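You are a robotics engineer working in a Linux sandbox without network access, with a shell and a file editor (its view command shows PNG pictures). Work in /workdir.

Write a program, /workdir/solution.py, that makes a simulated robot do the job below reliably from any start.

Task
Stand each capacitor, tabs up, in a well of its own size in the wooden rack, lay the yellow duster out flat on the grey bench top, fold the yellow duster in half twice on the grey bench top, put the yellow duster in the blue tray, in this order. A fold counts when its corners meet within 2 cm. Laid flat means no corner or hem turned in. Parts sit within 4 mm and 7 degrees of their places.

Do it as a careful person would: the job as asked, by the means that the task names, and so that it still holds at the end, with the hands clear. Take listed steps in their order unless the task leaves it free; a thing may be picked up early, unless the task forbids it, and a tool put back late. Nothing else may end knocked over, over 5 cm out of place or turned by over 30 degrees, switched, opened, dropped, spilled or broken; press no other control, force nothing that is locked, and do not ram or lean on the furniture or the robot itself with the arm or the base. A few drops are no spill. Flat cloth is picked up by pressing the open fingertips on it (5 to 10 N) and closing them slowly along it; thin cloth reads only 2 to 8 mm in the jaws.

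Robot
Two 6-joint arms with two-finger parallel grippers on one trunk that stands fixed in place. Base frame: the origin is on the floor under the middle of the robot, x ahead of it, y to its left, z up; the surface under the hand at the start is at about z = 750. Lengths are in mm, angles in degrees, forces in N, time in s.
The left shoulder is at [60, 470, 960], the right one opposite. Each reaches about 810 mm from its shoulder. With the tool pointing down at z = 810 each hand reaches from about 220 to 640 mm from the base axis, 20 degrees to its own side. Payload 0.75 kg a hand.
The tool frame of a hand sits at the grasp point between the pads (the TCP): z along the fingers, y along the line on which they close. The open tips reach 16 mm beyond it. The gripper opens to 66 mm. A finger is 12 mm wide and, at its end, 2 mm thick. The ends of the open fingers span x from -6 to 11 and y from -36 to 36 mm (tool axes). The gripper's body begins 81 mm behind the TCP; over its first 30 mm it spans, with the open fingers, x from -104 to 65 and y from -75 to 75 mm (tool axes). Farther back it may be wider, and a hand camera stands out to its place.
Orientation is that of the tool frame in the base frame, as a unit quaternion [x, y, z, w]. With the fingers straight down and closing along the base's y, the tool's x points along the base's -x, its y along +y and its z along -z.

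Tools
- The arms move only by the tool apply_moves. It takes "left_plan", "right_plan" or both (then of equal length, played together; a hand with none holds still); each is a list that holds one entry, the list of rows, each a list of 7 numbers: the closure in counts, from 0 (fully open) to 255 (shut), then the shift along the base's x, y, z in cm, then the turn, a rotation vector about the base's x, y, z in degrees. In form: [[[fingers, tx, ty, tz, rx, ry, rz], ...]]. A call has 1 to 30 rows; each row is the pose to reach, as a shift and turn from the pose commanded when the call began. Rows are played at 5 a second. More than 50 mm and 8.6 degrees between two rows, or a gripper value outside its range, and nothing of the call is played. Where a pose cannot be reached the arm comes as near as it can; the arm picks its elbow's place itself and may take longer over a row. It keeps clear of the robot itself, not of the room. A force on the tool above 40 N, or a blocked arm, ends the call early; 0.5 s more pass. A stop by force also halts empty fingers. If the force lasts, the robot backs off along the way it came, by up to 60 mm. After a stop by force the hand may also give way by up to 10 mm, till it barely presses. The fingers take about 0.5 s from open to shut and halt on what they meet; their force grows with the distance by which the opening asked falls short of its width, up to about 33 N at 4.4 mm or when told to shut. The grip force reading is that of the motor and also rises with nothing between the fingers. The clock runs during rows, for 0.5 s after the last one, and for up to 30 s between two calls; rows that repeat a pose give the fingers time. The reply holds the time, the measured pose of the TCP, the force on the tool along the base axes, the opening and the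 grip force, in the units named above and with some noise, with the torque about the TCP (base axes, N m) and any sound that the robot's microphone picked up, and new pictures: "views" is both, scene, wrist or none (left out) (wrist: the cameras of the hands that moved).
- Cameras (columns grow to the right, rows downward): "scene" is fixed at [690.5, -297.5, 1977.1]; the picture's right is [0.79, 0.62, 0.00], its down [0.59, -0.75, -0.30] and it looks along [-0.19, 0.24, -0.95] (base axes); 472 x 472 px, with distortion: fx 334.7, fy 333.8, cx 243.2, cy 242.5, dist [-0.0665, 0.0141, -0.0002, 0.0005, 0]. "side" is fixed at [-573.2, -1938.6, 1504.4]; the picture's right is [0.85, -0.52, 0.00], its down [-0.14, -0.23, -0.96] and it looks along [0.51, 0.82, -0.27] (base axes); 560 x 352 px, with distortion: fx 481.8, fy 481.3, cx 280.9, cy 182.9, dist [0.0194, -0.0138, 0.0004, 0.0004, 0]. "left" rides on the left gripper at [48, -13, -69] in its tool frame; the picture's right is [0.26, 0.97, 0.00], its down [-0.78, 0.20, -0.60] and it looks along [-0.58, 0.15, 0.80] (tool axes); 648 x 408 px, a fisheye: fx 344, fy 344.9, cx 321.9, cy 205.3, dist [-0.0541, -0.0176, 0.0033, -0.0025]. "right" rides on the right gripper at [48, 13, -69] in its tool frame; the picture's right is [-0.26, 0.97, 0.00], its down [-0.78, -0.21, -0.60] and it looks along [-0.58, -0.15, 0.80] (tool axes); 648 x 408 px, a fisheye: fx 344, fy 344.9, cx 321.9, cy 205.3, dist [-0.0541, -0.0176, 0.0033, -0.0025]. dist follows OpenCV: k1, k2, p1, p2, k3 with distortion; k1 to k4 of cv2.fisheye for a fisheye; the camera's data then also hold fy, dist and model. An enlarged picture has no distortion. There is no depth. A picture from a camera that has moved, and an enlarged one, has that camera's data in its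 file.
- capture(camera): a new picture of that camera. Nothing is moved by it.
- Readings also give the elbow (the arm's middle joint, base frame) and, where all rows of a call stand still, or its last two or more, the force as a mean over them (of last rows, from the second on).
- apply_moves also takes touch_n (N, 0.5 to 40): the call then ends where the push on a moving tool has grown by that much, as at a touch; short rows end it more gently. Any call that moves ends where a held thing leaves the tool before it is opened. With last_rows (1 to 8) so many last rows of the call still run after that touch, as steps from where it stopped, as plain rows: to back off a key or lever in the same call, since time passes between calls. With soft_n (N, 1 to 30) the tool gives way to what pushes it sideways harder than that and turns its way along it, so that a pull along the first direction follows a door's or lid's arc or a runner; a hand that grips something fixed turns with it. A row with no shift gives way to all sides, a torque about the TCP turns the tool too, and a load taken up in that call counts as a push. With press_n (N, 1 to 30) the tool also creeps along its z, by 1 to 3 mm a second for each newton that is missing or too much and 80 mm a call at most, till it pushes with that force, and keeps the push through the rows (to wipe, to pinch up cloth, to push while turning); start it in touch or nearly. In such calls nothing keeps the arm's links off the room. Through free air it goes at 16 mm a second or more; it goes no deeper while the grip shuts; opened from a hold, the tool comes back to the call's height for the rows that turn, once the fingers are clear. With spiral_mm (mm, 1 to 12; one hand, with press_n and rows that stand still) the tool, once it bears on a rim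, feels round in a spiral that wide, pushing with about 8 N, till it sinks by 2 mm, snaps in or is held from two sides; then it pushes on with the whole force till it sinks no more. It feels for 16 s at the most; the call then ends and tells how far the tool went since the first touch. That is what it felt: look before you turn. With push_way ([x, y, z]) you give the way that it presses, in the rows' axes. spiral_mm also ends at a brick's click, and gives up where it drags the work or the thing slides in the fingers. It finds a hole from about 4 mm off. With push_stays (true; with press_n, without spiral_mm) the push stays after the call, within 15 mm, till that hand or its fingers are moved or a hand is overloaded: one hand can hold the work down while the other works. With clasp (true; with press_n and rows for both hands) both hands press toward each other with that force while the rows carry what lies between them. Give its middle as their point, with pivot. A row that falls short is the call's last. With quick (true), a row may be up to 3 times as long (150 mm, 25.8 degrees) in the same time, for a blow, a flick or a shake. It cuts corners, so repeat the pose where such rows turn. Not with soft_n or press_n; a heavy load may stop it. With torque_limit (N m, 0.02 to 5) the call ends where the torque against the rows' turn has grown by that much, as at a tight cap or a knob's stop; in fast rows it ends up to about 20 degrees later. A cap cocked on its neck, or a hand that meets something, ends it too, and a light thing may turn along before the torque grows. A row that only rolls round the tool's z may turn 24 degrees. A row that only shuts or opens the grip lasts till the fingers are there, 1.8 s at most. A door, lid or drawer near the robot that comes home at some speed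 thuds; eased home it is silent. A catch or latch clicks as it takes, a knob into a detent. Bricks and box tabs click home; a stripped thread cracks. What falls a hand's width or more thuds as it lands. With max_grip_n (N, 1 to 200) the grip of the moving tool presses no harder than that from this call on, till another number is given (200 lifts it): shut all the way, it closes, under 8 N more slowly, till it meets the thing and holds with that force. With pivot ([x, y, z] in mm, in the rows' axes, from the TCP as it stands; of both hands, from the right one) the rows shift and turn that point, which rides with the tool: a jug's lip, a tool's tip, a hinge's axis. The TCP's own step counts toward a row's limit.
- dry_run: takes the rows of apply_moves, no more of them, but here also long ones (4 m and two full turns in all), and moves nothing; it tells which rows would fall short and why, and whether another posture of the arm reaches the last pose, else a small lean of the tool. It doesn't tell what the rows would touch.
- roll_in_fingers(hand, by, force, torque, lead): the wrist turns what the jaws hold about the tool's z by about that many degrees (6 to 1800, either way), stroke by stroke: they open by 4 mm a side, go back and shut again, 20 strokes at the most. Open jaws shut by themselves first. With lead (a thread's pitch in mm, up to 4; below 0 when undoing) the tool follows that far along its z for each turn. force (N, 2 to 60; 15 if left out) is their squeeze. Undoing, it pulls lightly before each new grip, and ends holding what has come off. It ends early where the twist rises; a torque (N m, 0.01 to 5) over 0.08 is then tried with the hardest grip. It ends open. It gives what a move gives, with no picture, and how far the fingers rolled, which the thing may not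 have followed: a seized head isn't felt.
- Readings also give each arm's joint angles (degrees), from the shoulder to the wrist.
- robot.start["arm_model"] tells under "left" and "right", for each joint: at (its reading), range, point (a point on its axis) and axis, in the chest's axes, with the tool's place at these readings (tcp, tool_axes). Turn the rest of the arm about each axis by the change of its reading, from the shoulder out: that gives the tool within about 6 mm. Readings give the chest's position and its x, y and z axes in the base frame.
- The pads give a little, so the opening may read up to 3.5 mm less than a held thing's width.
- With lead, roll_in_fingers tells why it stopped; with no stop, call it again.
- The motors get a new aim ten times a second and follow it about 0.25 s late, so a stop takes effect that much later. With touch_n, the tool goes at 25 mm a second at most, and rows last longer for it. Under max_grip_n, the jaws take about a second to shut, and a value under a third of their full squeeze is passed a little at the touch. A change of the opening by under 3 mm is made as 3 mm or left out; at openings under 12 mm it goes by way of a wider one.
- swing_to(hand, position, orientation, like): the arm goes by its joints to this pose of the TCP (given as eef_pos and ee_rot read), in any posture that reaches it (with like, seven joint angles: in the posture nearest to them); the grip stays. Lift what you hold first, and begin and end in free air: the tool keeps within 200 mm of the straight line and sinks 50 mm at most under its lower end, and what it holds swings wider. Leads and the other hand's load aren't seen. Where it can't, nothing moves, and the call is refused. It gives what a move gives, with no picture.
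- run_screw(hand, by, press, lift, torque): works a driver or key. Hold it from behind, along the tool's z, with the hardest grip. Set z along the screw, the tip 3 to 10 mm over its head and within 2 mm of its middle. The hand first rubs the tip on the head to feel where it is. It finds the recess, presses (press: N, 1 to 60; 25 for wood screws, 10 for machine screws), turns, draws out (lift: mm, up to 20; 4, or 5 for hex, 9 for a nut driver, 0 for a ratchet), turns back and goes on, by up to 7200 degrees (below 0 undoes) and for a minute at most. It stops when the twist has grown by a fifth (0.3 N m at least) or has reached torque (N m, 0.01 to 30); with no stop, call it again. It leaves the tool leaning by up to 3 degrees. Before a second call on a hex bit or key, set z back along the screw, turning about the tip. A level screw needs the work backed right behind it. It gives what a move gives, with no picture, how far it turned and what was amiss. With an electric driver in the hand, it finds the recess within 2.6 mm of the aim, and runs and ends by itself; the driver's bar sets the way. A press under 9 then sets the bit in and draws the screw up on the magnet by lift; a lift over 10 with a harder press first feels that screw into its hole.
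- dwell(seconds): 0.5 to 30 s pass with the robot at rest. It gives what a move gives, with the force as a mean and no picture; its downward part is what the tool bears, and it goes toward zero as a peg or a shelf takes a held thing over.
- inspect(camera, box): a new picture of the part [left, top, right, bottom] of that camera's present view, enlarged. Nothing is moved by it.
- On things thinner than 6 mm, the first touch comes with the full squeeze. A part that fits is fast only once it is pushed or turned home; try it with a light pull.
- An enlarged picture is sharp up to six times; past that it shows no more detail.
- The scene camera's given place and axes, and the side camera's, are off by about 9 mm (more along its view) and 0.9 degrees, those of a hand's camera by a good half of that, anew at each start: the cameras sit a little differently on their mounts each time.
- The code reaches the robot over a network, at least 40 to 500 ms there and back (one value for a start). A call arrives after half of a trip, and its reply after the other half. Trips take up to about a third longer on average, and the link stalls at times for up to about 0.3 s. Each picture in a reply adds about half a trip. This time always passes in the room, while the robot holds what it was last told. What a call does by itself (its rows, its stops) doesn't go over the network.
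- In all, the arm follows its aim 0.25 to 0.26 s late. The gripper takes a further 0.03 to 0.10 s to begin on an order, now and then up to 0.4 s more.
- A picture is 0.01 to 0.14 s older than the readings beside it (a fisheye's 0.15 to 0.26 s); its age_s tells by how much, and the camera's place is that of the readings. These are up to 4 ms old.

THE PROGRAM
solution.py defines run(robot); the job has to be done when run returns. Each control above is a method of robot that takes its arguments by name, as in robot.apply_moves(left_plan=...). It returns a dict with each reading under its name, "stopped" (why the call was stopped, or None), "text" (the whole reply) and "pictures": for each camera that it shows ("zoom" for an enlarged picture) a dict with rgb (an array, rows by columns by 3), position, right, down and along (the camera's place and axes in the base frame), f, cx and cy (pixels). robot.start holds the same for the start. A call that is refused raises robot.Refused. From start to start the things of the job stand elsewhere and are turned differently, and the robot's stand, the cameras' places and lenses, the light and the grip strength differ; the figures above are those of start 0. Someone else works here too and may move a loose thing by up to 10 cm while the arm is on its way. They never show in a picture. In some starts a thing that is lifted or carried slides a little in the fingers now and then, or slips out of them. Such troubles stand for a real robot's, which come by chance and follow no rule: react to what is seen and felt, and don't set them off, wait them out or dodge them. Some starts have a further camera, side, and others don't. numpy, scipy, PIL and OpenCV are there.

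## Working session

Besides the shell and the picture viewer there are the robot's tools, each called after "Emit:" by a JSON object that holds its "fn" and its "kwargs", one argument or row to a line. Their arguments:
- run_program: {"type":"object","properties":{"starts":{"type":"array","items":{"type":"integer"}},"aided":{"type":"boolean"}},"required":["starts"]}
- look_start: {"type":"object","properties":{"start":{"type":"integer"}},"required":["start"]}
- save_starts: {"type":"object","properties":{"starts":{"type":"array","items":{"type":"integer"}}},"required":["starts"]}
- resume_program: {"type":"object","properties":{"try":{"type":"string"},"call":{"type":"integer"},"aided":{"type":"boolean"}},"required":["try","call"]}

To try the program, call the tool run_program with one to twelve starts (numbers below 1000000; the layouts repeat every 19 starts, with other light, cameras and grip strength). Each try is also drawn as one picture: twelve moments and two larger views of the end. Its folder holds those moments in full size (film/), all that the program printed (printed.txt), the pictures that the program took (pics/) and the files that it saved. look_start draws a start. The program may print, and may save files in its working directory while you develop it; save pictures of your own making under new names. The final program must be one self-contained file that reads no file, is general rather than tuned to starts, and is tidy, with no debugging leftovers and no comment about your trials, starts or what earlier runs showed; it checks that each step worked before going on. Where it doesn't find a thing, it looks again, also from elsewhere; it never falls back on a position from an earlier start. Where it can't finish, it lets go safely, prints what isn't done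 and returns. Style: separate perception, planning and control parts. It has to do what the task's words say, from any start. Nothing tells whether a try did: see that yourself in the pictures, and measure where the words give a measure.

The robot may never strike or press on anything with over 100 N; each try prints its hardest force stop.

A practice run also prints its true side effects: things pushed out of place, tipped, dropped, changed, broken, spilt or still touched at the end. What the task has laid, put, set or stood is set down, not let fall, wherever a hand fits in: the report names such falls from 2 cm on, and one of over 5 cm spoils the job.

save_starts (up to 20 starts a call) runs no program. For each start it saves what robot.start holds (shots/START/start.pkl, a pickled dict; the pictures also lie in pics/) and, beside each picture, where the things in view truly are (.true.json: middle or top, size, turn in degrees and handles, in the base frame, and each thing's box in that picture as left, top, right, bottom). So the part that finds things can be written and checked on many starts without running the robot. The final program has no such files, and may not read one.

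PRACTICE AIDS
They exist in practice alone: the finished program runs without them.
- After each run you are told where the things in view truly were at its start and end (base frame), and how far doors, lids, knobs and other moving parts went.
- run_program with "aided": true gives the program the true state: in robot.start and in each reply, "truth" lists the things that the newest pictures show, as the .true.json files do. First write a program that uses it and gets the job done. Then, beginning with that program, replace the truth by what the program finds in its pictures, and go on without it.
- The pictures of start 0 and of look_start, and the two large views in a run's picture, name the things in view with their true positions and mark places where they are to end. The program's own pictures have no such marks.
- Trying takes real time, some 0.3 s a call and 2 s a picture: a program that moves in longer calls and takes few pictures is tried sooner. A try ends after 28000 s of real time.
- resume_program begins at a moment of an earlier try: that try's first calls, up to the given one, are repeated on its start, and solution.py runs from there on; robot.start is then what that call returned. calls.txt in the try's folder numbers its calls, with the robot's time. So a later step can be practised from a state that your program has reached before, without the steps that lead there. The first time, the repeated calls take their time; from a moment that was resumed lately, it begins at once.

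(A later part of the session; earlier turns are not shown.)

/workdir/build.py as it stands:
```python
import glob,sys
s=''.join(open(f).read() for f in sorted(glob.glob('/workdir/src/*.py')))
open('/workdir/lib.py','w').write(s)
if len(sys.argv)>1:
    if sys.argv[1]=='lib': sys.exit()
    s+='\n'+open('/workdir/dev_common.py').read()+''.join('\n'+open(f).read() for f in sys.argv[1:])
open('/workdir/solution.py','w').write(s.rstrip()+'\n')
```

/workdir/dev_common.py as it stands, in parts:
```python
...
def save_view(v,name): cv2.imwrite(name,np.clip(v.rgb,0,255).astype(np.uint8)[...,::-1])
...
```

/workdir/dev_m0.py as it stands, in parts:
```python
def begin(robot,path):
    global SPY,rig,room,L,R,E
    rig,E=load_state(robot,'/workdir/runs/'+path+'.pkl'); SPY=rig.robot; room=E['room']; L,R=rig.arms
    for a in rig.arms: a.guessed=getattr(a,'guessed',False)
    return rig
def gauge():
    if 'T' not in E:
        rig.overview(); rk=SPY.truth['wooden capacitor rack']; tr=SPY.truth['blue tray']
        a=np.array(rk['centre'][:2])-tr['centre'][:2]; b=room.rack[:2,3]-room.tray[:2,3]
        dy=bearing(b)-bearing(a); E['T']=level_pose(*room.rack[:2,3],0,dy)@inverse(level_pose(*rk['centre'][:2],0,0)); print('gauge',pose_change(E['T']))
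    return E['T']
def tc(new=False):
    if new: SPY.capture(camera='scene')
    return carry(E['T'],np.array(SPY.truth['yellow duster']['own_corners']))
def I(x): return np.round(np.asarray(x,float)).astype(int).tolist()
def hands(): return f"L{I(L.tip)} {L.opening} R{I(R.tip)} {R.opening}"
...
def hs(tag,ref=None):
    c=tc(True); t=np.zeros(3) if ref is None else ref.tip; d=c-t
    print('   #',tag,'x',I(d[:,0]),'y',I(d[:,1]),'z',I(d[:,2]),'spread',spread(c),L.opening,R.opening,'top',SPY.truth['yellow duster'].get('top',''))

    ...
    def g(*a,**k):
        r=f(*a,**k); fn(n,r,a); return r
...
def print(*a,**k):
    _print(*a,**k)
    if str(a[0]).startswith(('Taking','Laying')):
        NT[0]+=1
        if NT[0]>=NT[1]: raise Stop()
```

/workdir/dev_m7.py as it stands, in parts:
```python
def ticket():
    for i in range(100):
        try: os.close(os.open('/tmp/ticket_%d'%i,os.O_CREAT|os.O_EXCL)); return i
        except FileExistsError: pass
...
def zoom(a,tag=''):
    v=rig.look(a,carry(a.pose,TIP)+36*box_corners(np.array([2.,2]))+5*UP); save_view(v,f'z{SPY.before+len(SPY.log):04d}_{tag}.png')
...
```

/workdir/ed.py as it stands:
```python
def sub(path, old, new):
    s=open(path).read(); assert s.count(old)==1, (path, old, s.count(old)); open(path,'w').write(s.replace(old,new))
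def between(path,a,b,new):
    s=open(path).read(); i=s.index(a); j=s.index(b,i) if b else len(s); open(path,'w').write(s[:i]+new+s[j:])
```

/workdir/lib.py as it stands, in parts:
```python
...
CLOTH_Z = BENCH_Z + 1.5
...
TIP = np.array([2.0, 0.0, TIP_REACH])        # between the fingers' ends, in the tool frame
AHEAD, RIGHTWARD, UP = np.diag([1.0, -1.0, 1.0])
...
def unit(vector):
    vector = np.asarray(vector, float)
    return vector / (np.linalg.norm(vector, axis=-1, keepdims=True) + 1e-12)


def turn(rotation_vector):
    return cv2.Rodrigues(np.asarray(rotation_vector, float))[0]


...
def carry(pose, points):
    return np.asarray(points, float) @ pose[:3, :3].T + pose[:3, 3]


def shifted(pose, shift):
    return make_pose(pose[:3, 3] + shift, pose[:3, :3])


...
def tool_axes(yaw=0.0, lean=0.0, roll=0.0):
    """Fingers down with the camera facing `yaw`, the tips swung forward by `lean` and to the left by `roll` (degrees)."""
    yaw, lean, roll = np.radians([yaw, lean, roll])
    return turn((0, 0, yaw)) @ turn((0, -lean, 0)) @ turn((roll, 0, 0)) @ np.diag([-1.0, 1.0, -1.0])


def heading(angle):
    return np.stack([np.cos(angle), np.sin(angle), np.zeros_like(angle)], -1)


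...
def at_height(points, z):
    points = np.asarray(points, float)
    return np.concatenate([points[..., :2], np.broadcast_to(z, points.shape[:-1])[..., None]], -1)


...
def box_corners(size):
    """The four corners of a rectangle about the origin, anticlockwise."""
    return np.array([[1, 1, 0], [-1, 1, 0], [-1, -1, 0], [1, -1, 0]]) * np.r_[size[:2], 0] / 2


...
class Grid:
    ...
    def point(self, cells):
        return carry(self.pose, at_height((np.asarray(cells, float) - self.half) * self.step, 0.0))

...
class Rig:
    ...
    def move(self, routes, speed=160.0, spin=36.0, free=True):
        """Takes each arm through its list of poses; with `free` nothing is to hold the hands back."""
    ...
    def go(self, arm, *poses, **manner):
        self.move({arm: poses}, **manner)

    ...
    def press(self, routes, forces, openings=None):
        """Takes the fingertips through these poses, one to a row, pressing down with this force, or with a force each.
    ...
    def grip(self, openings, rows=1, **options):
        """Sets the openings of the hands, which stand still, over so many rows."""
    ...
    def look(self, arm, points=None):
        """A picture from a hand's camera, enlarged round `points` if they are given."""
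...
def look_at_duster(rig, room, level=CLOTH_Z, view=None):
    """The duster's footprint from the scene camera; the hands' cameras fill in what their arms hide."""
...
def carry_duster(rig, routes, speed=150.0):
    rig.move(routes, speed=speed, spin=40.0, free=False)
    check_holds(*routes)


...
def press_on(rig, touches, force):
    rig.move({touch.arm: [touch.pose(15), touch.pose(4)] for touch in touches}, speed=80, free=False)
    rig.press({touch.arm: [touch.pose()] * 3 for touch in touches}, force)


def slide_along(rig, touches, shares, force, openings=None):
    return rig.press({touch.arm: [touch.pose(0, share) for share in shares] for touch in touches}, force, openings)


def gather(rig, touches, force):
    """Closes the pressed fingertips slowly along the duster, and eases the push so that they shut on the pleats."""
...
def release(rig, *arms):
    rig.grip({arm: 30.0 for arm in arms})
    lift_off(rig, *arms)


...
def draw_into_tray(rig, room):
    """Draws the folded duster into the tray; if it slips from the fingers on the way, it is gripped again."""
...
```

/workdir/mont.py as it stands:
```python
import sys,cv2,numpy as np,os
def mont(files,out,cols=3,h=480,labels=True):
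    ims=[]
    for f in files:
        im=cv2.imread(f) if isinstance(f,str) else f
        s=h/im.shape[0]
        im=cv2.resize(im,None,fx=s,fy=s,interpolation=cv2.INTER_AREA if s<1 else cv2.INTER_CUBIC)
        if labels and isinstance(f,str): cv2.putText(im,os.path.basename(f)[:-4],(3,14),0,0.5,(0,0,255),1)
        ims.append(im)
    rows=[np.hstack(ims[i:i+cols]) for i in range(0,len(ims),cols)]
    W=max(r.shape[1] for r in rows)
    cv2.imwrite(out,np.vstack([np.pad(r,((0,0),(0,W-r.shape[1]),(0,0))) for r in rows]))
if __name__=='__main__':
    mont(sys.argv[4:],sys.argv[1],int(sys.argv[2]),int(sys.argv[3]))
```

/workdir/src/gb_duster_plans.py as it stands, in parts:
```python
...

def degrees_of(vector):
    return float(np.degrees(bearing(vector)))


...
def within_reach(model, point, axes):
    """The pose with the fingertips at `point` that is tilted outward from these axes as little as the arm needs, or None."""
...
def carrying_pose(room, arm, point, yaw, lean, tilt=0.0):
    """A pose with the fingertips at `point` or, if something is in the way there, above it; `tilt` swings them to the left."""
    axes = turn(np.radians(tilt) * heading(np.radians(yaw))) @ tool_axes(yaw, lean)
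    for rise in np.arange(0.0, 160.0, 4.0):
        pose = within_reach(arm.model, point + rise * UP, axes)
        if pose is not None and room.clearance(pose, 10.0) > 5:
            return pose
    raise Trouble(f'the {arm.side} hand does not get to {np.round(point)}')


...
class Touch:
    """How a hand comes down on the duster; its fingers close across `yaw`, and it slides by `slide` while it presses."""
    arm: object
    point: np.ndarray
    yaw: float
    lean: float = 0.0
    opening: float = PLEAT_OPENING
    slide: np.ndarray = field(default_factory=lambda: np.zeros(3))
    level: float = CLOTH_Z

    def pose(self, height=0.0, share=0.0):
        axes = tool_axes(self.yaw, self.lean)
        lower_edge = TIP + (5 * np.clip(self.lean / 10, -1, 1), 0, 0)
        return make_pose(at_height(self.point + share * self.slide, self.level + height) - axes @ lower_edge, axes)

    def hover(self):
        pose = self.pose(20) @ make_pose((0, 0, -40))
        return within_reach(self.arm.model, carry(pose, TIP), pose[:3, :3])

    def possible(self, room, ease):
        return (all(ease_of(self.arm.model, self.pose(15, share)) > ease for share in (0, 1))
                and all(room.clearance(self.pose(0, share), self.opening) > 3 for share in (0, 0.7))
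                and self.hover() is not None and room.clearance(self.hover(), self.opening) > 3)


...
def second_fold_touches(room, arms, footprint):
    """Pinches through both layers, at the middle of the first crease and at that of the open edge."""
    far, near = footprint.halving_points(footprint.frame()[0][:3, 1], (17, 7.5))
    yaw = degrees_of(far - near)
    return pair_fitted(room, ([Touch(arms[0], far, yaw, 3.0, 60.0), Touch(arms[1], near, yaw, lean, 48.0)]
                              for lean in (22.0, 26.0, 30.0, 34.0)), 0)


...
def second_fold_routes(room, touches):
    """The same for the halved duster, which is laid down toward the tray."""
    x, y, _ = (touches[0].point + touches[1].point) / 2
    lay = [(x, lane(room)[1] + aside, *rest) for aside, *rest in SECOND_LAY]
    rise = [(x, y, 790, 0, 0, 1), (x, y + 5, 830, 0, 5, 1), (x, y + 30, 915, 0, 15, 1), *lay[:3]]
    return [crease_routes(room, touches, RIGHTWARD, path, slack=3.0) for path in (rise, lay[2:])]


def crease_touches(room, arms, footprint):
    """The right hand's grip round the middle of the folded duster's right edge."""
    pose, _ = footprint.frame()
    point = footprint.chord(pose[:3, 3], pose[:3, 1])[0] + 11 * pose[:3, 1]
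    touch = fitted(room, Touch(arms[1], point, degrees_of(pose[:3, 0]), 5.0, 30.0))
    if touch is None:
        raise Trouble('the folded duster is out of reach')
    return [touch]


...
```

Emit:
{"fn": "resume_program", "kwargs": {
  "try": "066_start13",
  "call": 426,
  "aided": true
}}

```text
start 13: the program ran to its end; ended at 740 s after 15 calls; force stops 0; side effects: duster is still touched; picture: runs/089_start13/film.png
truly, at the start (base frame, mm): wooden capacitor rack middle [621.0, 366.0, 764.0], turned -72.0 degrees; blue capacitor middle [427.0, 353.0, 782.0], turned -123.0 degrees; blue capacitor middle [353.0, 551.0, 782.0], turned -109.0 degrees; white capacitor middle [352.0, 221.0, 785.0], turned -55.0 degrees; white capacitor middle [349.0, 462.0, 785.0], turned -62.0 degrees; silver capacitor middle [417.0, 456.0, 789.0], turned -81.0 degrees; silver capacitor middle [478.0, 445.0, 789.0], turned -80.0 degrees; black capacitor middle [476.0, 505.0, 793.0], turned -93.0 degrees; black capacitor middle [310.0, 282.0, 793.0], turned -96.0 degrees; yellow duster middle [431.0, 66.0, 768.0], its own corners [[517.0, 90.0, 751.0], [569.0, 37.0, 763.0], [298.0, 75.0, 752.0], [399.0, 164.0, 751.0]], 26% lying open; grey bench top top [600.0, 115.0, 750.0], turned 90.0 degrees; duster tray top [450.0, -250.0, 754.0], turned -90.0 degrees; blue tray middle [450.0, -250.0, 765.0], turned -90.0 degrees
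truly, at the end (base frame, mm): wooden capacitor rack middle [622.0, 366.0, 764.0], turned -72.0 degrees; blue capacitor middle [630.0, 461.0, 790.0], turned -113.0 degrees; blue capacitor middle [575.0, 443.0, 790.0], turned -139.0 degrees; white capacitor middle [592.0, 392.0, 793.0], turned -25.0 degrees; white capacitor middle [647.0, 409.0, 793.0], turned -52.0 degrees; silver capacitor middle [608.0, 337.0, 797.0], turned -89.0 degrees; silver capacitor middle [664.0, 354.0, 797.0], turned -111.0 degrees; black capacitor middle [682.0, 296.0, 801.0], turned -73.0 degrees; black capacitor middle [627.0, 278.0, 801.0], turned -117.0 degrees; yellow duster middle [382.0, 27.0, 760.0], its own corners [[312.0, -119.0, 752.0], [286.0, 154.0, 751.0], [282.0, 143.0, 756.0], [293.0, -82.0, 756.0]], 44% lying open; grey bench top top [600.0, 115.0, 750.0], turned 90.0 degrees; duster tray top [449.0, -251.0, 754.0], turned -90.0 degrees; blue tray middle [449.0, -251.0, 765.0], turned -90.0 degrees
```

Emit:
{"fn": "resume_program", "kwargs": {
  "try": "066_start13",
  "call": 426,
  "aided": true
}}

```text
start 13: the program ran to its end; ended at 735 s after 12 calls; force stops 0; side effects: duster is still touched; picture: runs/090_start13/film.png
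truly, at the start (base frame, mm): wooden capacitor rack middle [621.0, 366.0, 764.0], turned -72.0 degrees; blue capacitor middle [427.0, 353.0, 782.0], turned -123.0 degrees; blue capacitor middle [353.0, 551.0, 782.0], turned -109.0 degrees; white capacitor middle [352.0, 221.0, 785.0], turned -55.0 degrees; white capacitor middle [349.0, 462.0, 785.0], turned -62.0 degrees; silver capacitor middle [417.0, 456.0, 789.0], turned -81.0 degrees; silver capacitor middle [478.0, 445.0, 789.0], turned -80.0 degrees; black capacitor middle [476.0, 505.0, 793.0], turned -93.0 degrees; black capacitor middle [310.0, 282.0, 793.0], turned -96.0 degrees; yellow duster middle [431.0, 66.0, 768.0], its own corners [[517.0, 90.0, 751.0], [569.0, 37.0, 763.0], [298.0, 75.0, 752.0], [399.0, 164.0, 751.0]], 26% lying open; grey bench top top [600.0, 115.0, 750.0], turned 90.0 degrees; duster tray top [450.0, -250.0, 754.0], turned -90.0 degrees; blue tray middle [450.0, -250.0, 765.0], turned -90.0 degrees
truly, at the end (base frame, mm): wooden capacitor rack middle [622.0, 366.0, 764.0], turned -72.0 degrees; blue capacitor middle [630.0, 461.0, 790.0], turned -113.0 degrees; blue capacitor middle [575.0, 443.0, 790.0], turned -139.0 degrees; white capacitor middle [592.0, 392.0, 793.0], turned -25.0 degrees; white capacitor middle [647.0, 409.0, 793.0], turned -52.0 degrees; silver capacitor middle [608.0, 337.0, 797.0], turned -89.0 degrees; silver capacitor middle [664.0, 354.0, 797.0], turned -111.0 degrees; black capacitor middle [682.0, 296.0, 801.0], turned -73.0 degrees; black capacitor middle [627.0, 278.0, 801.0], turned -117.0 degrees; yellow duster middle [382.0, 23.0, 758.0], its own corners [[291.0, -119.0, 752.0], [304.0, 164.0, 751.0], [301.0, 159.0, 754.0], [272.0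, -80.0, 757.0]], 45% lying open; grey bench top top [600.0, 115.0, 750.0], turned 90.0 degrees; duster tray top [449.0, -251.0, 754.0], turned -90.0 degrees; blue tray middle [449.0, -251.0, 765.0], turned -90.0 degrees
```

Emit:
{"fn": "resume_program", "kwargs": {
  "try": "066_start13",
  "call": 426,
  "aided": true
}}

```text
start 13: the program ran to its end; ended at 749 s after 22 calls; force stops 0; side effects: duster is still touched; picture: runs/091_start13/film.png
truly, at the start (base frame, mm): wooden capacitor rack middle [621.0, 366.0, 764.0], turned -72.0 degrees; blue capacitor middle [427.0, 353.0, 782.0], turned -123.0 degrees; blue capacitor middle [353.0, 551.0, 782.0], turned -109.0 degrees; white capacitor middle [352.0, 221.0, 785.0], turned -55.0 degrees; white capacitor middle [349.0, 462.0, 785.0], turned -62.0 degrees; silver capacitor middle [417.0, 456.0, 789.0], turned -81.0 degrees; silver capacitor middle [478.0, 445.0, 789.0], turned -80.0 degrees; black capacitor middle [476.0, 505.0, 793.0], turned -93.0 degrees; black capacitor middle [310.0, 282.0, 793.0], turned -96.0 degrees; yellow duster middle [431.0, 66.0, 768.0], its own corners [[517.0, 90.0, 751.0], [569.0, 37.0, 763.0], [298.0, 75.0, 752.0], [399.0, 164.0, 751.0]], 26% lying open; grey bench top top [600.0, 115.0, 750.0], turned 90.0 degrees; duster tray top [450.0, -250.0, 754.0], turned -90.0 degrees; blue tray middle [450.0, -250.0, 765.0], turned -90.0 degrees
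truly, at the end (base frame, mm): wooden capacitor rack middle [622.0, 366.0, 764.0], turned -72.0 degrees; blue capacitor middle [630.0, 461.0, 790.0], turned -113.0 degrees; blue capacitor middle [575.0, 443.0, 790.0], turned -139.0 degrees; white capacitor middle [592.0, 392.0, 793.0], turned -25.0 degrees; white capacitor middle [647.0, 409.0, 793.0], turned -52.0 degrees; silver capacitor middle [608.0, 337.0, 797.0], turned -89.0 degrees; silver capacitor middle [664.0, 354.0, 797.0], turned -111.0 degrees; black capacitor middle [682.0, 296.0, 801.0], turned -73.0 degrees; black capacitor middle [627.0, 278.0, 801.0], turned -117.0 degrees; yellow duster middle [417.0, 20.0, 779.0], its own corners [[342.0, -94.0, 752.0], [349.0, 135.0, 751.0], [349.0, 132.0, 754.0], [333.0, -74.0, 759.0]], 32% lying open; grey bench top top [600.0, 115.0, 750.0], turned 90.0 degrees; duster tray top [449.0, -251.0, 754.0], turned -90.0 degrees; blue tray middle [449.0, -251.0, 765.0], turned -90.0 degrees
```

Emit:
{"fn": "resume_program", "kwargs": {
  "try": "066_start13",
  "call": 426,
  "aided": true
}}

```text
start 13: the program ran to its end; ended at 752 s after 22 calls; force stops 0; side effects: duster is still touched; picture: runs/092_start13/film.png
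truly, at the start (base frame, mm): wooden capacitor rack middle [621.0, 366.0, 764.0], turned -72.0 degrees; blue capacitor middle [427.0, 353.0, 782.0], turned -123.0 degrees; blue capacitor middle [353.0, 551.0, 782.0], turned -109.0 degrees; white capacitor middle [352.0, 221.0, 785.0], turned -55.0 degrees; white capacitor middle [349.0, 462.0, 785.0], turned -62.0 degrees; silver capacitor middle [417.0, 456.0, 789.0], turned -81.0 degrees; silver capacitor middle [478.0, 445.0, 789.0], turned -80.0 degrees; black capacitor middle [476.0, 505.0, 793.0], turned -93.0 degrees; black capacitor middle [310.0, 282.0, 793.0], turned -96.0 degrees; yellow duster middle [431.0, 66.0, 768.0], its own corners [[517.0, 90.0, 751.0], [569.0, 37.0, 763.0], [298.0, 75.0, 752.0], [399.0, 164.0, 751.0]], 26% lying open; grey bench top top [600.0, 115.0, 750.0], turned 90.0 degrees; duster tray top [450.0, -250.0, 754.0], turned -90.0 degrees; blue tray middle [450.0, -250.0, 765.0], turned -90.0 degrees
truly, at the end (base frame, mm): wooden capacitor rack middle [622.0, 366.0, 764.0], turned -72.0 degrees; blue capacitor middle [630.0, 461.0, 790.0], turned -113.0 degrees; blue capacitor middle [575.0, 443.0, 790.0], turned -139.0 degrees; white capacitor middle [592.0, 392.0, 793.0], turned -25.0 degrees; white capacitor middle [647.0, 409.0, 793.0], turned -52.0 degrees; silver capacitor middle [608.0, 337.0, 797.0], turned -89.0 degrees; silver capacitor middle [664.0, 354.0, 797.0], turned -111.0 degrees; black capacitor middle [682.0, 296.0, 801.0], turned -73.0 degrees; black capacitor middle [627.0, 278.0, 801.0], turned -117.0 degrees; yellow duster middle [403.0, 16.0, 778.0], its own corners [[318.0, -97.0, 752.0], [338.0, 137.0, 751.0], [332.0, 130.0, 755.0], [310.0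, -74.0, 759.0]], 34% lying open; grey bench top top [600.0, 115.0, 750.0], turned 90.0 degrees; duster tray top [449.0, -251.0, 754.0], turned -90.0 degrees; blue tray middle [449.0, -251.0, 765.0], turned -90.0 degrees
```

```bash
cd /workdir; for r in 089 090 091 092; do echo == $r; grep -vE "^  (look_at|second|aim)" runs/${r}_start13/log.txt | cut -c1-250; done; python3 mont.py v/a.png 3 330 runs/089_start13/z0*.png runs/09[012]_start13/z0*.png
```

```text
== 089
    L[462, 19, 754] 60.5 R[296, 17, 754] 48.3
TEST B 10 2 8 48.0 read [6.8, 2.7] L[461, 18, 780] 3.5 R[302, 18, 788] 2.7 gather [7, 34, -15, -38] ratio 0.31 lifted [6, 33, -15, -37]
== 090
    L[461, 20, 754] 60.5 R[295, 18, 754] 48.3
TEST B 10 2 2 48.0 read [4.6, 2.2] L[465, 17, 782] 1.9 R[298, 17, 784] 2.4 gather [6, 27, -4, -18] ratio 0.22 lifted [6, 35, -5, -21]
== 091
  pinch_up call 436 t 736.1 L[476, 17, 781] 6.8 R[300, 20, 769] 48.3
   cone [[59, -4], [57, -4], [46, -12], [48, -14]] hem [307, 307, 308]
    L[472, 15, 811] 6.8 R[323, 18, 754] 48.3
TEST S 12 2 8 48.0 read [2.7] L[481, 9, 856] 6.8 R[329, 18, 788] 2.7 gather [23, 36, -7, -18] ratio 0.56 lifted [35, 45, -22, -33]
== 092
  pinch_up call 436 t 735.5 L[475, 17, 775] 5.7 R[300, 19, 769] 48.3
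   cone [[32, 1], [32, 1], [39, -2], [41, -6]] hem [295, 294, 297]
    L[471, 15, 810] 5.7 R[311, 19, 754] 48.3
TEST S 12 2 2 48.0 read [6.2] L[477, 7, 850] 5.9 R[320, 16, 791] 3.2 gather [16, 31, -15, -30] ratio 0.51 lifted [27, 40, -30, -44]
```

View /workdir/v/a.png

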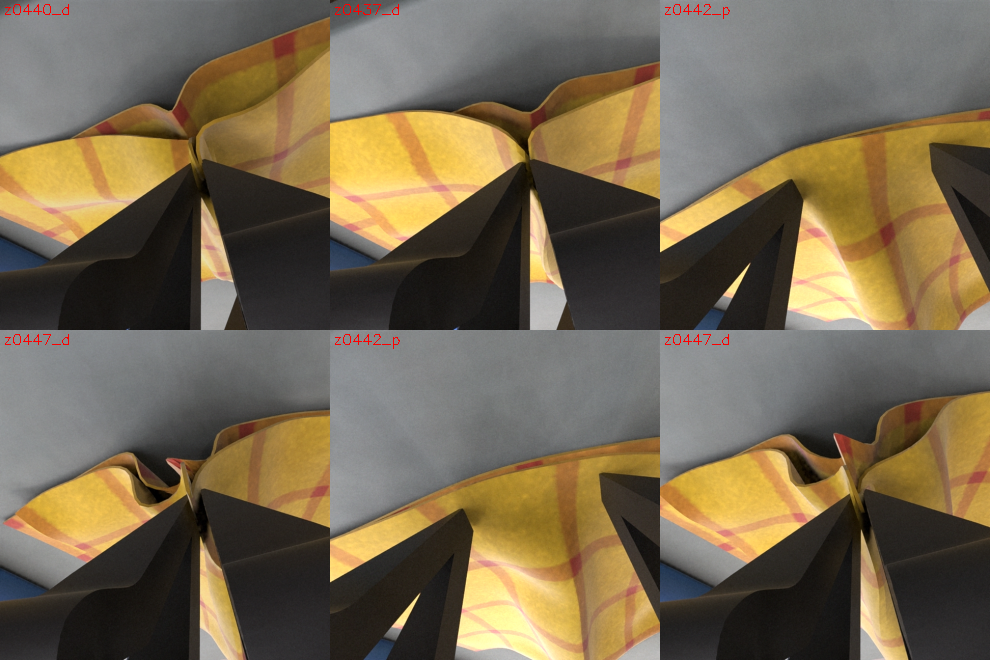

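```bash
cd /workdir
python3 - <<'EOF'
from ed import *
sub('src/gb_duster_plans.py',"""    level: float = CLOTH_Z

    def pose(self, height=0.0, share=0.0):
        axes = tool_axes(self.yaw, self.lean)
""","""    level: float = CLOTH_Z
    tilt: float = 0.0

    def pose(self, height=0.0, share=0.0):
        axes = tilted_axes(self.yaw, self.lean, self.tilt)
""")
sub('src/gb_duster_plans.py','''def degrees_of(''','''def tilted_axes(yaw, lean, tilt):
    """Axes of a hand whose fingers are swung to its left by `tilt` degrees."""
    return turn(np.radians(tilt) * heading(np.radians(yaw))) @ tool_axes(yaw, lean)


def degrees_of(''')
sub('src/gb_duster_plans.py','''above it; `tilt` swings them to the left."""
    axes = turn(np.radians(tilt) * heading(np.radians(yaw))) @ tool_axes(yaw, lean)
''','''above it."""
    axes = tilted_axes(yaw, lean, tilt)
''')
sub('src/gb_duster_plans.py',"degrees_of(pose[:3, 0]), 5.0, 30.0))","degrees_of(pose[:3, 0]), 5.0, 34.0, tilt=9.0))")
sub('src/gb_duster_plans.py',"[0] + 11 * pose[:3, 1]","[0] + 12 * pose[:3, 1]")
EOF
cat > dev_m8.py <<'EOF'
def tow(tl,tr,F,S,lead=4.,n=10):
    way=unit(at_height(tl.point-tr.point,0.)); ops=np.r_[tr.opening,tr.opening,np.linspace(tr.opening,0,n+1)[1:]]; ss=np.linspace(0,S,len(ops)+1)[1:]
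    lp=[within_reach(L.model,carry(tl.pose(6),TIP)+(s+lead)*way,tl.pose()[:3,:3]) for s in ss]; rp=[shifted(tr.pose(),s*way) for s in ss]
    k=0
    for _ in range(4):
        r=rig.press({L:lp[k:],R:rp[k:]},(0,F),[(0,o) for o in ops[k:]])
        if not r['stopped']: break
        print('   stopped',r['stopped'][:60],hands()); k=min(len(ops)-1,np.sum(ops>R.opening-2))
    o=R.opening; print('   towed',hands())
    for f in (2,-1): rig.press({R:[rp[-1]]*3},f)
    tl.point=tl.point+S*way; tr.point=tr.point+S*way
    return o
def test(depth,F,S,op=48.,full=False):
    fp=look_at_duster(rig,room); tl,tr=ts=second_fold_touches(room,rig.arms,fp); tr.point[1]=20.; tr.point[0]+=depth-7.5; tr.opening=op
    c=tc(); o=np.argsort(c[:,1]); hover(rig,ts); rise,lay=second_fold_routes(room,ts)
    press_on(rig,ts,(11,F)); gather(rig,[tl],11); print('   ',hands()); c=tc(True)
    r=tow(tl,tr,F,S); d=(tc(True)-c)[o]; g=d[:,1]
    rig.move({L:[shifted(L.pose,(-10,0,25))],R:[shifted(R.pose,(-10,0,30))]},speed=50,free=False); zoom(R,'d')
    print('TEST',depth,F,S,op,'read',r,hands(),'gather',I(g),'x',I(d[:,0]),'ratio %.2f'%((g[0]-g[2])/(g[1]-g[3])),'lifted',I((tc(True)-c)[o,1]))
    if full and R.opening>2.9:
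        global lies_quartered
        carry_duster(rig,rise,110); hs('hang2',R); carry_duster(rig,lay,100); release(rig,*rig.arms)
        lies_quartered=lambda f,p=0:True; draw_into_tray(rig,room); hs('END')
V=[(12,7,45,48.,True)]
def run(robot):
    k=ticket(); begin(robot,'066_start13/folded'); gauge()
    try: test(*V[k])
    except Trouble as t: print('TROUBLE',t)
EOF
rm -f /tmp/ticket_*; python3 build.py dev_m0.py dev_m7.py dev_m8.py
```

```text
(no output)
```

Emit:
{"fn": "resume_program", "kwargs": {
  "try": "066_start13",
  "call": 426,
  "aided": true
}}

```text
start 13: the program ran to its end; ended at 743 s after 16 calls; force stops 0; side effects: duster is still touched; picture: runs/093_start13/film.png
truly, at the start (base frame, mm): wooden capacitor rack middle [621.0, 366.0, 764.0], turned -72.0 degrees; blue capacitor middle [427.0, 353.0, 782.0], turned -123.0 degrees; blue capacitor middle [353.0, 551.0, 782.0], turned -109.0 degrees; white capacitor middle [352.0, 221.0, 785.0], turned -55.0 degrees; white capacitor middle [349.0, 462.0, 785.0], turned -62.0 degrees; silver capacitor middle [417.0, 456.0, 789.0], turned -81.0 degrees; silver capacitor middle [478.0, 445.0, 789.0], turned -80.0 degrees; black capacitor middle [476.0, 505.0, 793.0], turned -93.0 degrees; black capacitor middle [310.0, 282.0, 793.0], turned -96.0 degrees; yellow duster middle [431.0, 66.0, 768.0], its own corners [[517.0, 90.0, 751.0], [569.0, 37.0, 763.0], [298.0, 75.0, 752.0], [399.0, 164.0, 751.0]], 26% lying open; grey bench top top [600.0, 115.0, 750.0], turned 90.0 degrees; duster tray top [450.0, -250.0, 754.0], turned -90.0 degrees; blue tray middle [450.0, -250.0, 765.0], turned -90.0 degrees
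truly, at the end (base frame, mm): wooden capacitor rack middle [622.0, 366.0, 764.0], turned -72.0 degrees; blue capacitor middle [630.0, 461.0, 790.0], turned -113.0 degrees; blue capacitor middle [575.0, 443.0, 790.0], turned -139.0 degrees; white capacitor middle [592.0, 392.0, 793.0], turned -25.0 degrees; white capacitor middle [647.0, 409.0, 793.0], turned -52.0 degrees; silver capacitor middle [608.0, 337.0, 797.0], turned -89.0 degrees; silver capacitor middle [664.0, 354.0, 797.0], turned -111.0 degrees; black capacitor middle [682.0, 296.0, 801.0], turned -73.0 degrees; black capacitor middle [627.0, 278.0, 801.0], turned -117.0 degrees; yellow duster middle [413.0, 24.0, 760.0], its own corners [[315.0, -102.0, 751.0], [327.0, 159.0, 751.0], [320.0, 145.0, 754.0], [312.0, -81.0, 754.0]], 44% lying open; grey bench top top [600.0, 115.0, 750.0], turned 90.0 degrees; duster tray top [449.0, -251.0, 754.0], turned -90.0 degrees; blue tray middle [449.0, -251.0, 765.0], turned -90.0 degrees
```

```bash
cd /workdir; for r in 093; do echo == $r; cat runs/${r}_start13/log.txt | cut -c1-250; done; python3 mont.py v/a.png 3 400 runs/093_start13/z0*.png $(ls runs/093_start13/pics/*zoom.png | tail -2)
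```

```text
== 093
  look_at_duster call 428 t 714.4 area 59.7 frame [200, 306] [475, -129]/0.80/2 [481, 165]/0.65/0 truth [[283, -129, 752], [285, 165, 754], [296, 176, 753], [280, -119, 761]] spread 305
  second_fold_touches call 428 t 714.4 ['left [462, 20] yaw -1 lean 12', 'right [290, 24] yaw -1 lean 22']
    L[466, 17, 757] 5.9 R[296, 17, 753] 48.3
   towed L[509, 14, 765] 5.9 R[337, 18, 753] 2.7
TEST 12 7 45 48.0 read 2.7 L[505, 17, 791] 5.9 R[338, 17, 787] 2.4 gather [29, 40, -10, -35] x [21, 26, 31, 13] ratio 0.52 lifted [23, 33, -9, -32]
```

View /workdir/v/a.png

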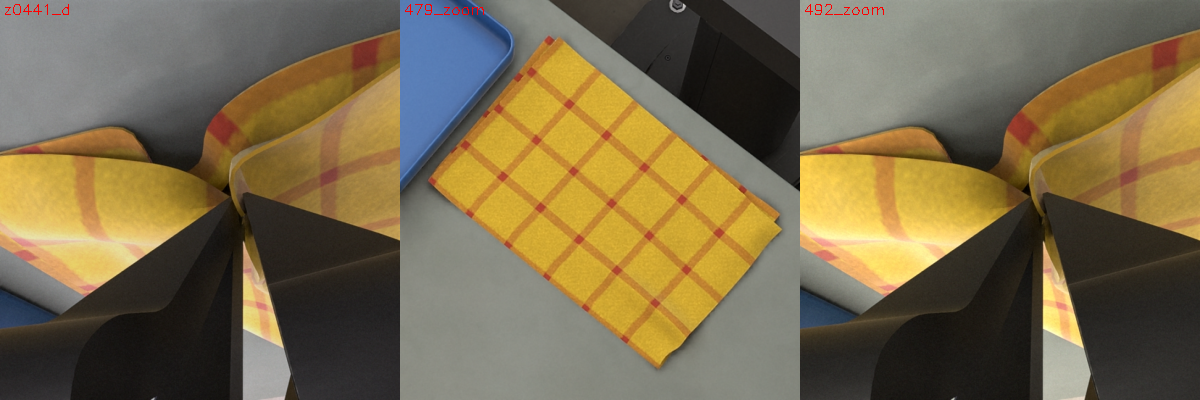

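```bash
cd /workdir && cat > dev_m8.py <<'EOF'
def zoom(a,tag=''):
    v=rig.look(a,carry(a.pose,TIP)+30*box_corners(np.array([2.,2]))+5*UP+(-8,0,0)); save_view(v,f'z{SPY.before+len(SPY.log):04d}_{tag}.png')
def test(depth,F,S,op=48.):
    fp=look_at_duster(rig,room); tl,tr=ts=second_fold_touches(room,rig.arms,fp); tr.point[1]=20.; tr.point[0]+=depth-7.5; tr.opening=op
    c=tc(); o=np.argsort(c[:,1]); hover(rig,ts)
    press_on(rig,ts,(11,F)); gather(rig,[tl],11); print('   ',hands()); c=tc(True); zoom(R,'48')
    way=unit(at_height(tl.point-tr.point,0.)); s0=0
    for a,b in ((48,36),(36,24),(24,12),(12,0)):
        ops=np.r_[a,np.linspace(a,b,4)[1:]]; ss=s0+np.linspace(0,S,5)[1:]; s0=ss[-1]
        lp=[within_reach(L.model,carry(tl.pose(6),TIP)+(s+6)*way,tl.pose()[:3,:3]) for s in ss]; rp=[shifted(tr.pose(),s*way) for s in ss]
        r=rig.press({L:lp,R:rp},(0,F),[(0,x) for x in ops]); zoom(R,str(b)); print(b,r['stopped'],hands(),R.grip_force,I((tc()-c)[o,:2]))
    for f in (2,-1): rig.press({R:[rp[-1]]*3},f)
    zoom(R,'eased'); tr.point=tr.point+s0*way
    rig.go(R,tr.pose(12),speed=40,free=False); zoom(R,'up'); print(hands())
    rig.go(R,tr.pose(5),speed=40,free=False); rig.grip({R:30.}); tr.point=tr.point-6*way; tr.opening=30.; tr.lean=12.
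    press_on(rig,[tr],5); zoom(R,'again'); slide_along(rig,[tr],[0]*3,5,[[15],[0],[0]]); print('again',hands())
    for f in (2,-1): slide_along(rig,[tr],[0]*3,f)
    rig.move({L:[shifted(L.pose,(-10,0,25))],R:[shifted(R.pose,(-10,0,30))]},speed=50,free=False); zoom(R,'d'); print('again',hands(),I((tc()-c)[o,:2]))
def run(robot):
    begin(robot,'066_start13/folded'); gauge(); test(9,7,14)
EOF
python3 build.py dev_m0.py dev_m7.py dev_m8.py
```

```text
(no output)
```

Emit:
{"fn": "resume_program", "kwargs": {
  "try": "066_start13",
  "call": 426,
  "aided": true
}}

```text
start 13: the program ran to its end; ended at 767 s after 39 calls; force stops 0; side effects: duster is still touched; picture: runs/094_start13/film.png
truly, at the start (base frame, mm): wooden capacitor rack middle [621.0, 366.0, 764.0], turned -72.0 degrees; blue capacitor middle [427.0, 353.0, 782.0], turned -123.0 degrees; blue capacitor middle [353.0, 551.0, 782.0], turned -109.0 degrees; white capacitor middle [352.0, 221.0, 785.0], turned -55.0 degrees; white capacitor middle [349.0, 462.0, 785.0], turned -62.0 degrees; silver capacitor middle [417.0, 456.0, 789.0], turned -81.0 degrees; silver capacitor middle [478.0, 445.0, 789.0], turned -80.0 degrees; black capacitor middle [476.0, 505.0, 793.0], turned -93.0 degrees; black capacitor middle [310.0, 282.0, 793.0], turned -96.0 degrees; yellow duster middle [431.0, 66.0, 768.0], its own corners [[517.0, 90.0, 751.0], [569.0, 37.0, 763.0], [298.0, 75.0, 752.0], [399.0, 164.0, 751.0]], 26% lying open; grey bench top top [600.0, 115.0, 750.0], turned 90.0 degrees; duster tray top [450.0, -250.0, 754.0], turned -90.0 degrees; blue tray middle [450.0, -250.0, 765.0], turned -90.0 degrees
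truly, at the end (base frame, mm): wooden capacitor rack middle [622.0, 366.0, 764.0], turned -72.0 degrees; blue capacitor middle [630.0, 461.0, 790.0], turned -113.0 degrees; blue capacitor middle [575.0, 443.0, 790.0], turned -139.0 degrees; white capacitor middle [592.0, 392.0, 793.0], turned -25.0 degrees; white capacitor middle [647.0, 409.0, 793.0], turned -52.0 degrees; silver capacitor middle [608.0, 337.0, 797.0], turned -89.0 degrees; silver capacitor middle [664.0, 354.0, 797.0], turned -111.0 degrees; black capacitor middle [682.0, 296.0, 801.0], turned -73.0 degrees; black capacitor middle [627.0, 278.0, 801.0], turned -117.0 degrees; yellow duster middle [437.0, 23.0, 758.0], its own corners [[348.0, -111.0, 752.0], [341.0, 139.0, 752.0], [352.0, 155.0, 752.0], [343.0, -97.0, 758.0]], 43% lying open; grey bench top top [600.0, 115.0, 750.0], turned 90.0 degrees; duster tray top [449.0, -251.0, 754.0], turned -90.0 degrees; blue tray middle [449.0, -251.0, 765.0], turned -90.0 degrees
```

```bash
cd /workdir; for r in 094; do echo == $r; tail -n +3 runs/${r}_start13/log.txt | cut -c1-250; done; python3 mont.py v/a.png 3 430 runs/094_start13/z0*.png
```

```text
== 094
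    L[465, 19, 755] 3.8 R[293, 19, 755] 48.3
36 None L[485, 19, 766] 3.8 R[305, 17, 758] 35.1 0.0 [[17, 6], [17, 6], [13, -5], [13, -4]]
24 None L[499, 20, 765] 3.8 R[319, 19, 759] 21.9 0.0 [[27, 11], [25, 13], [24, -8], [24, -7]]
12 None L[514, 20, 767] 3.8 R[333, 20, 760] 11.1 0.1 [[37, 18], [35, 22], [38, -10], [38, -9]]
0 None L[527, 20, 763] 3.8 R[346, 21, 759] 3.5 22.9 [[47, 20], [46, 26], [46, -16], [45, -14]]
L[528, 20, 764] 3.8 R[354, 20, 767] 3.5
again L[529, 20, 765] 3.8 R[345, 17, 750] 0.8
again L[519, 22, 786] 3.8 R[332, 8, 766] 0.8 [[55, 13], [53, 16], [43, -29], [42, -22]]
```

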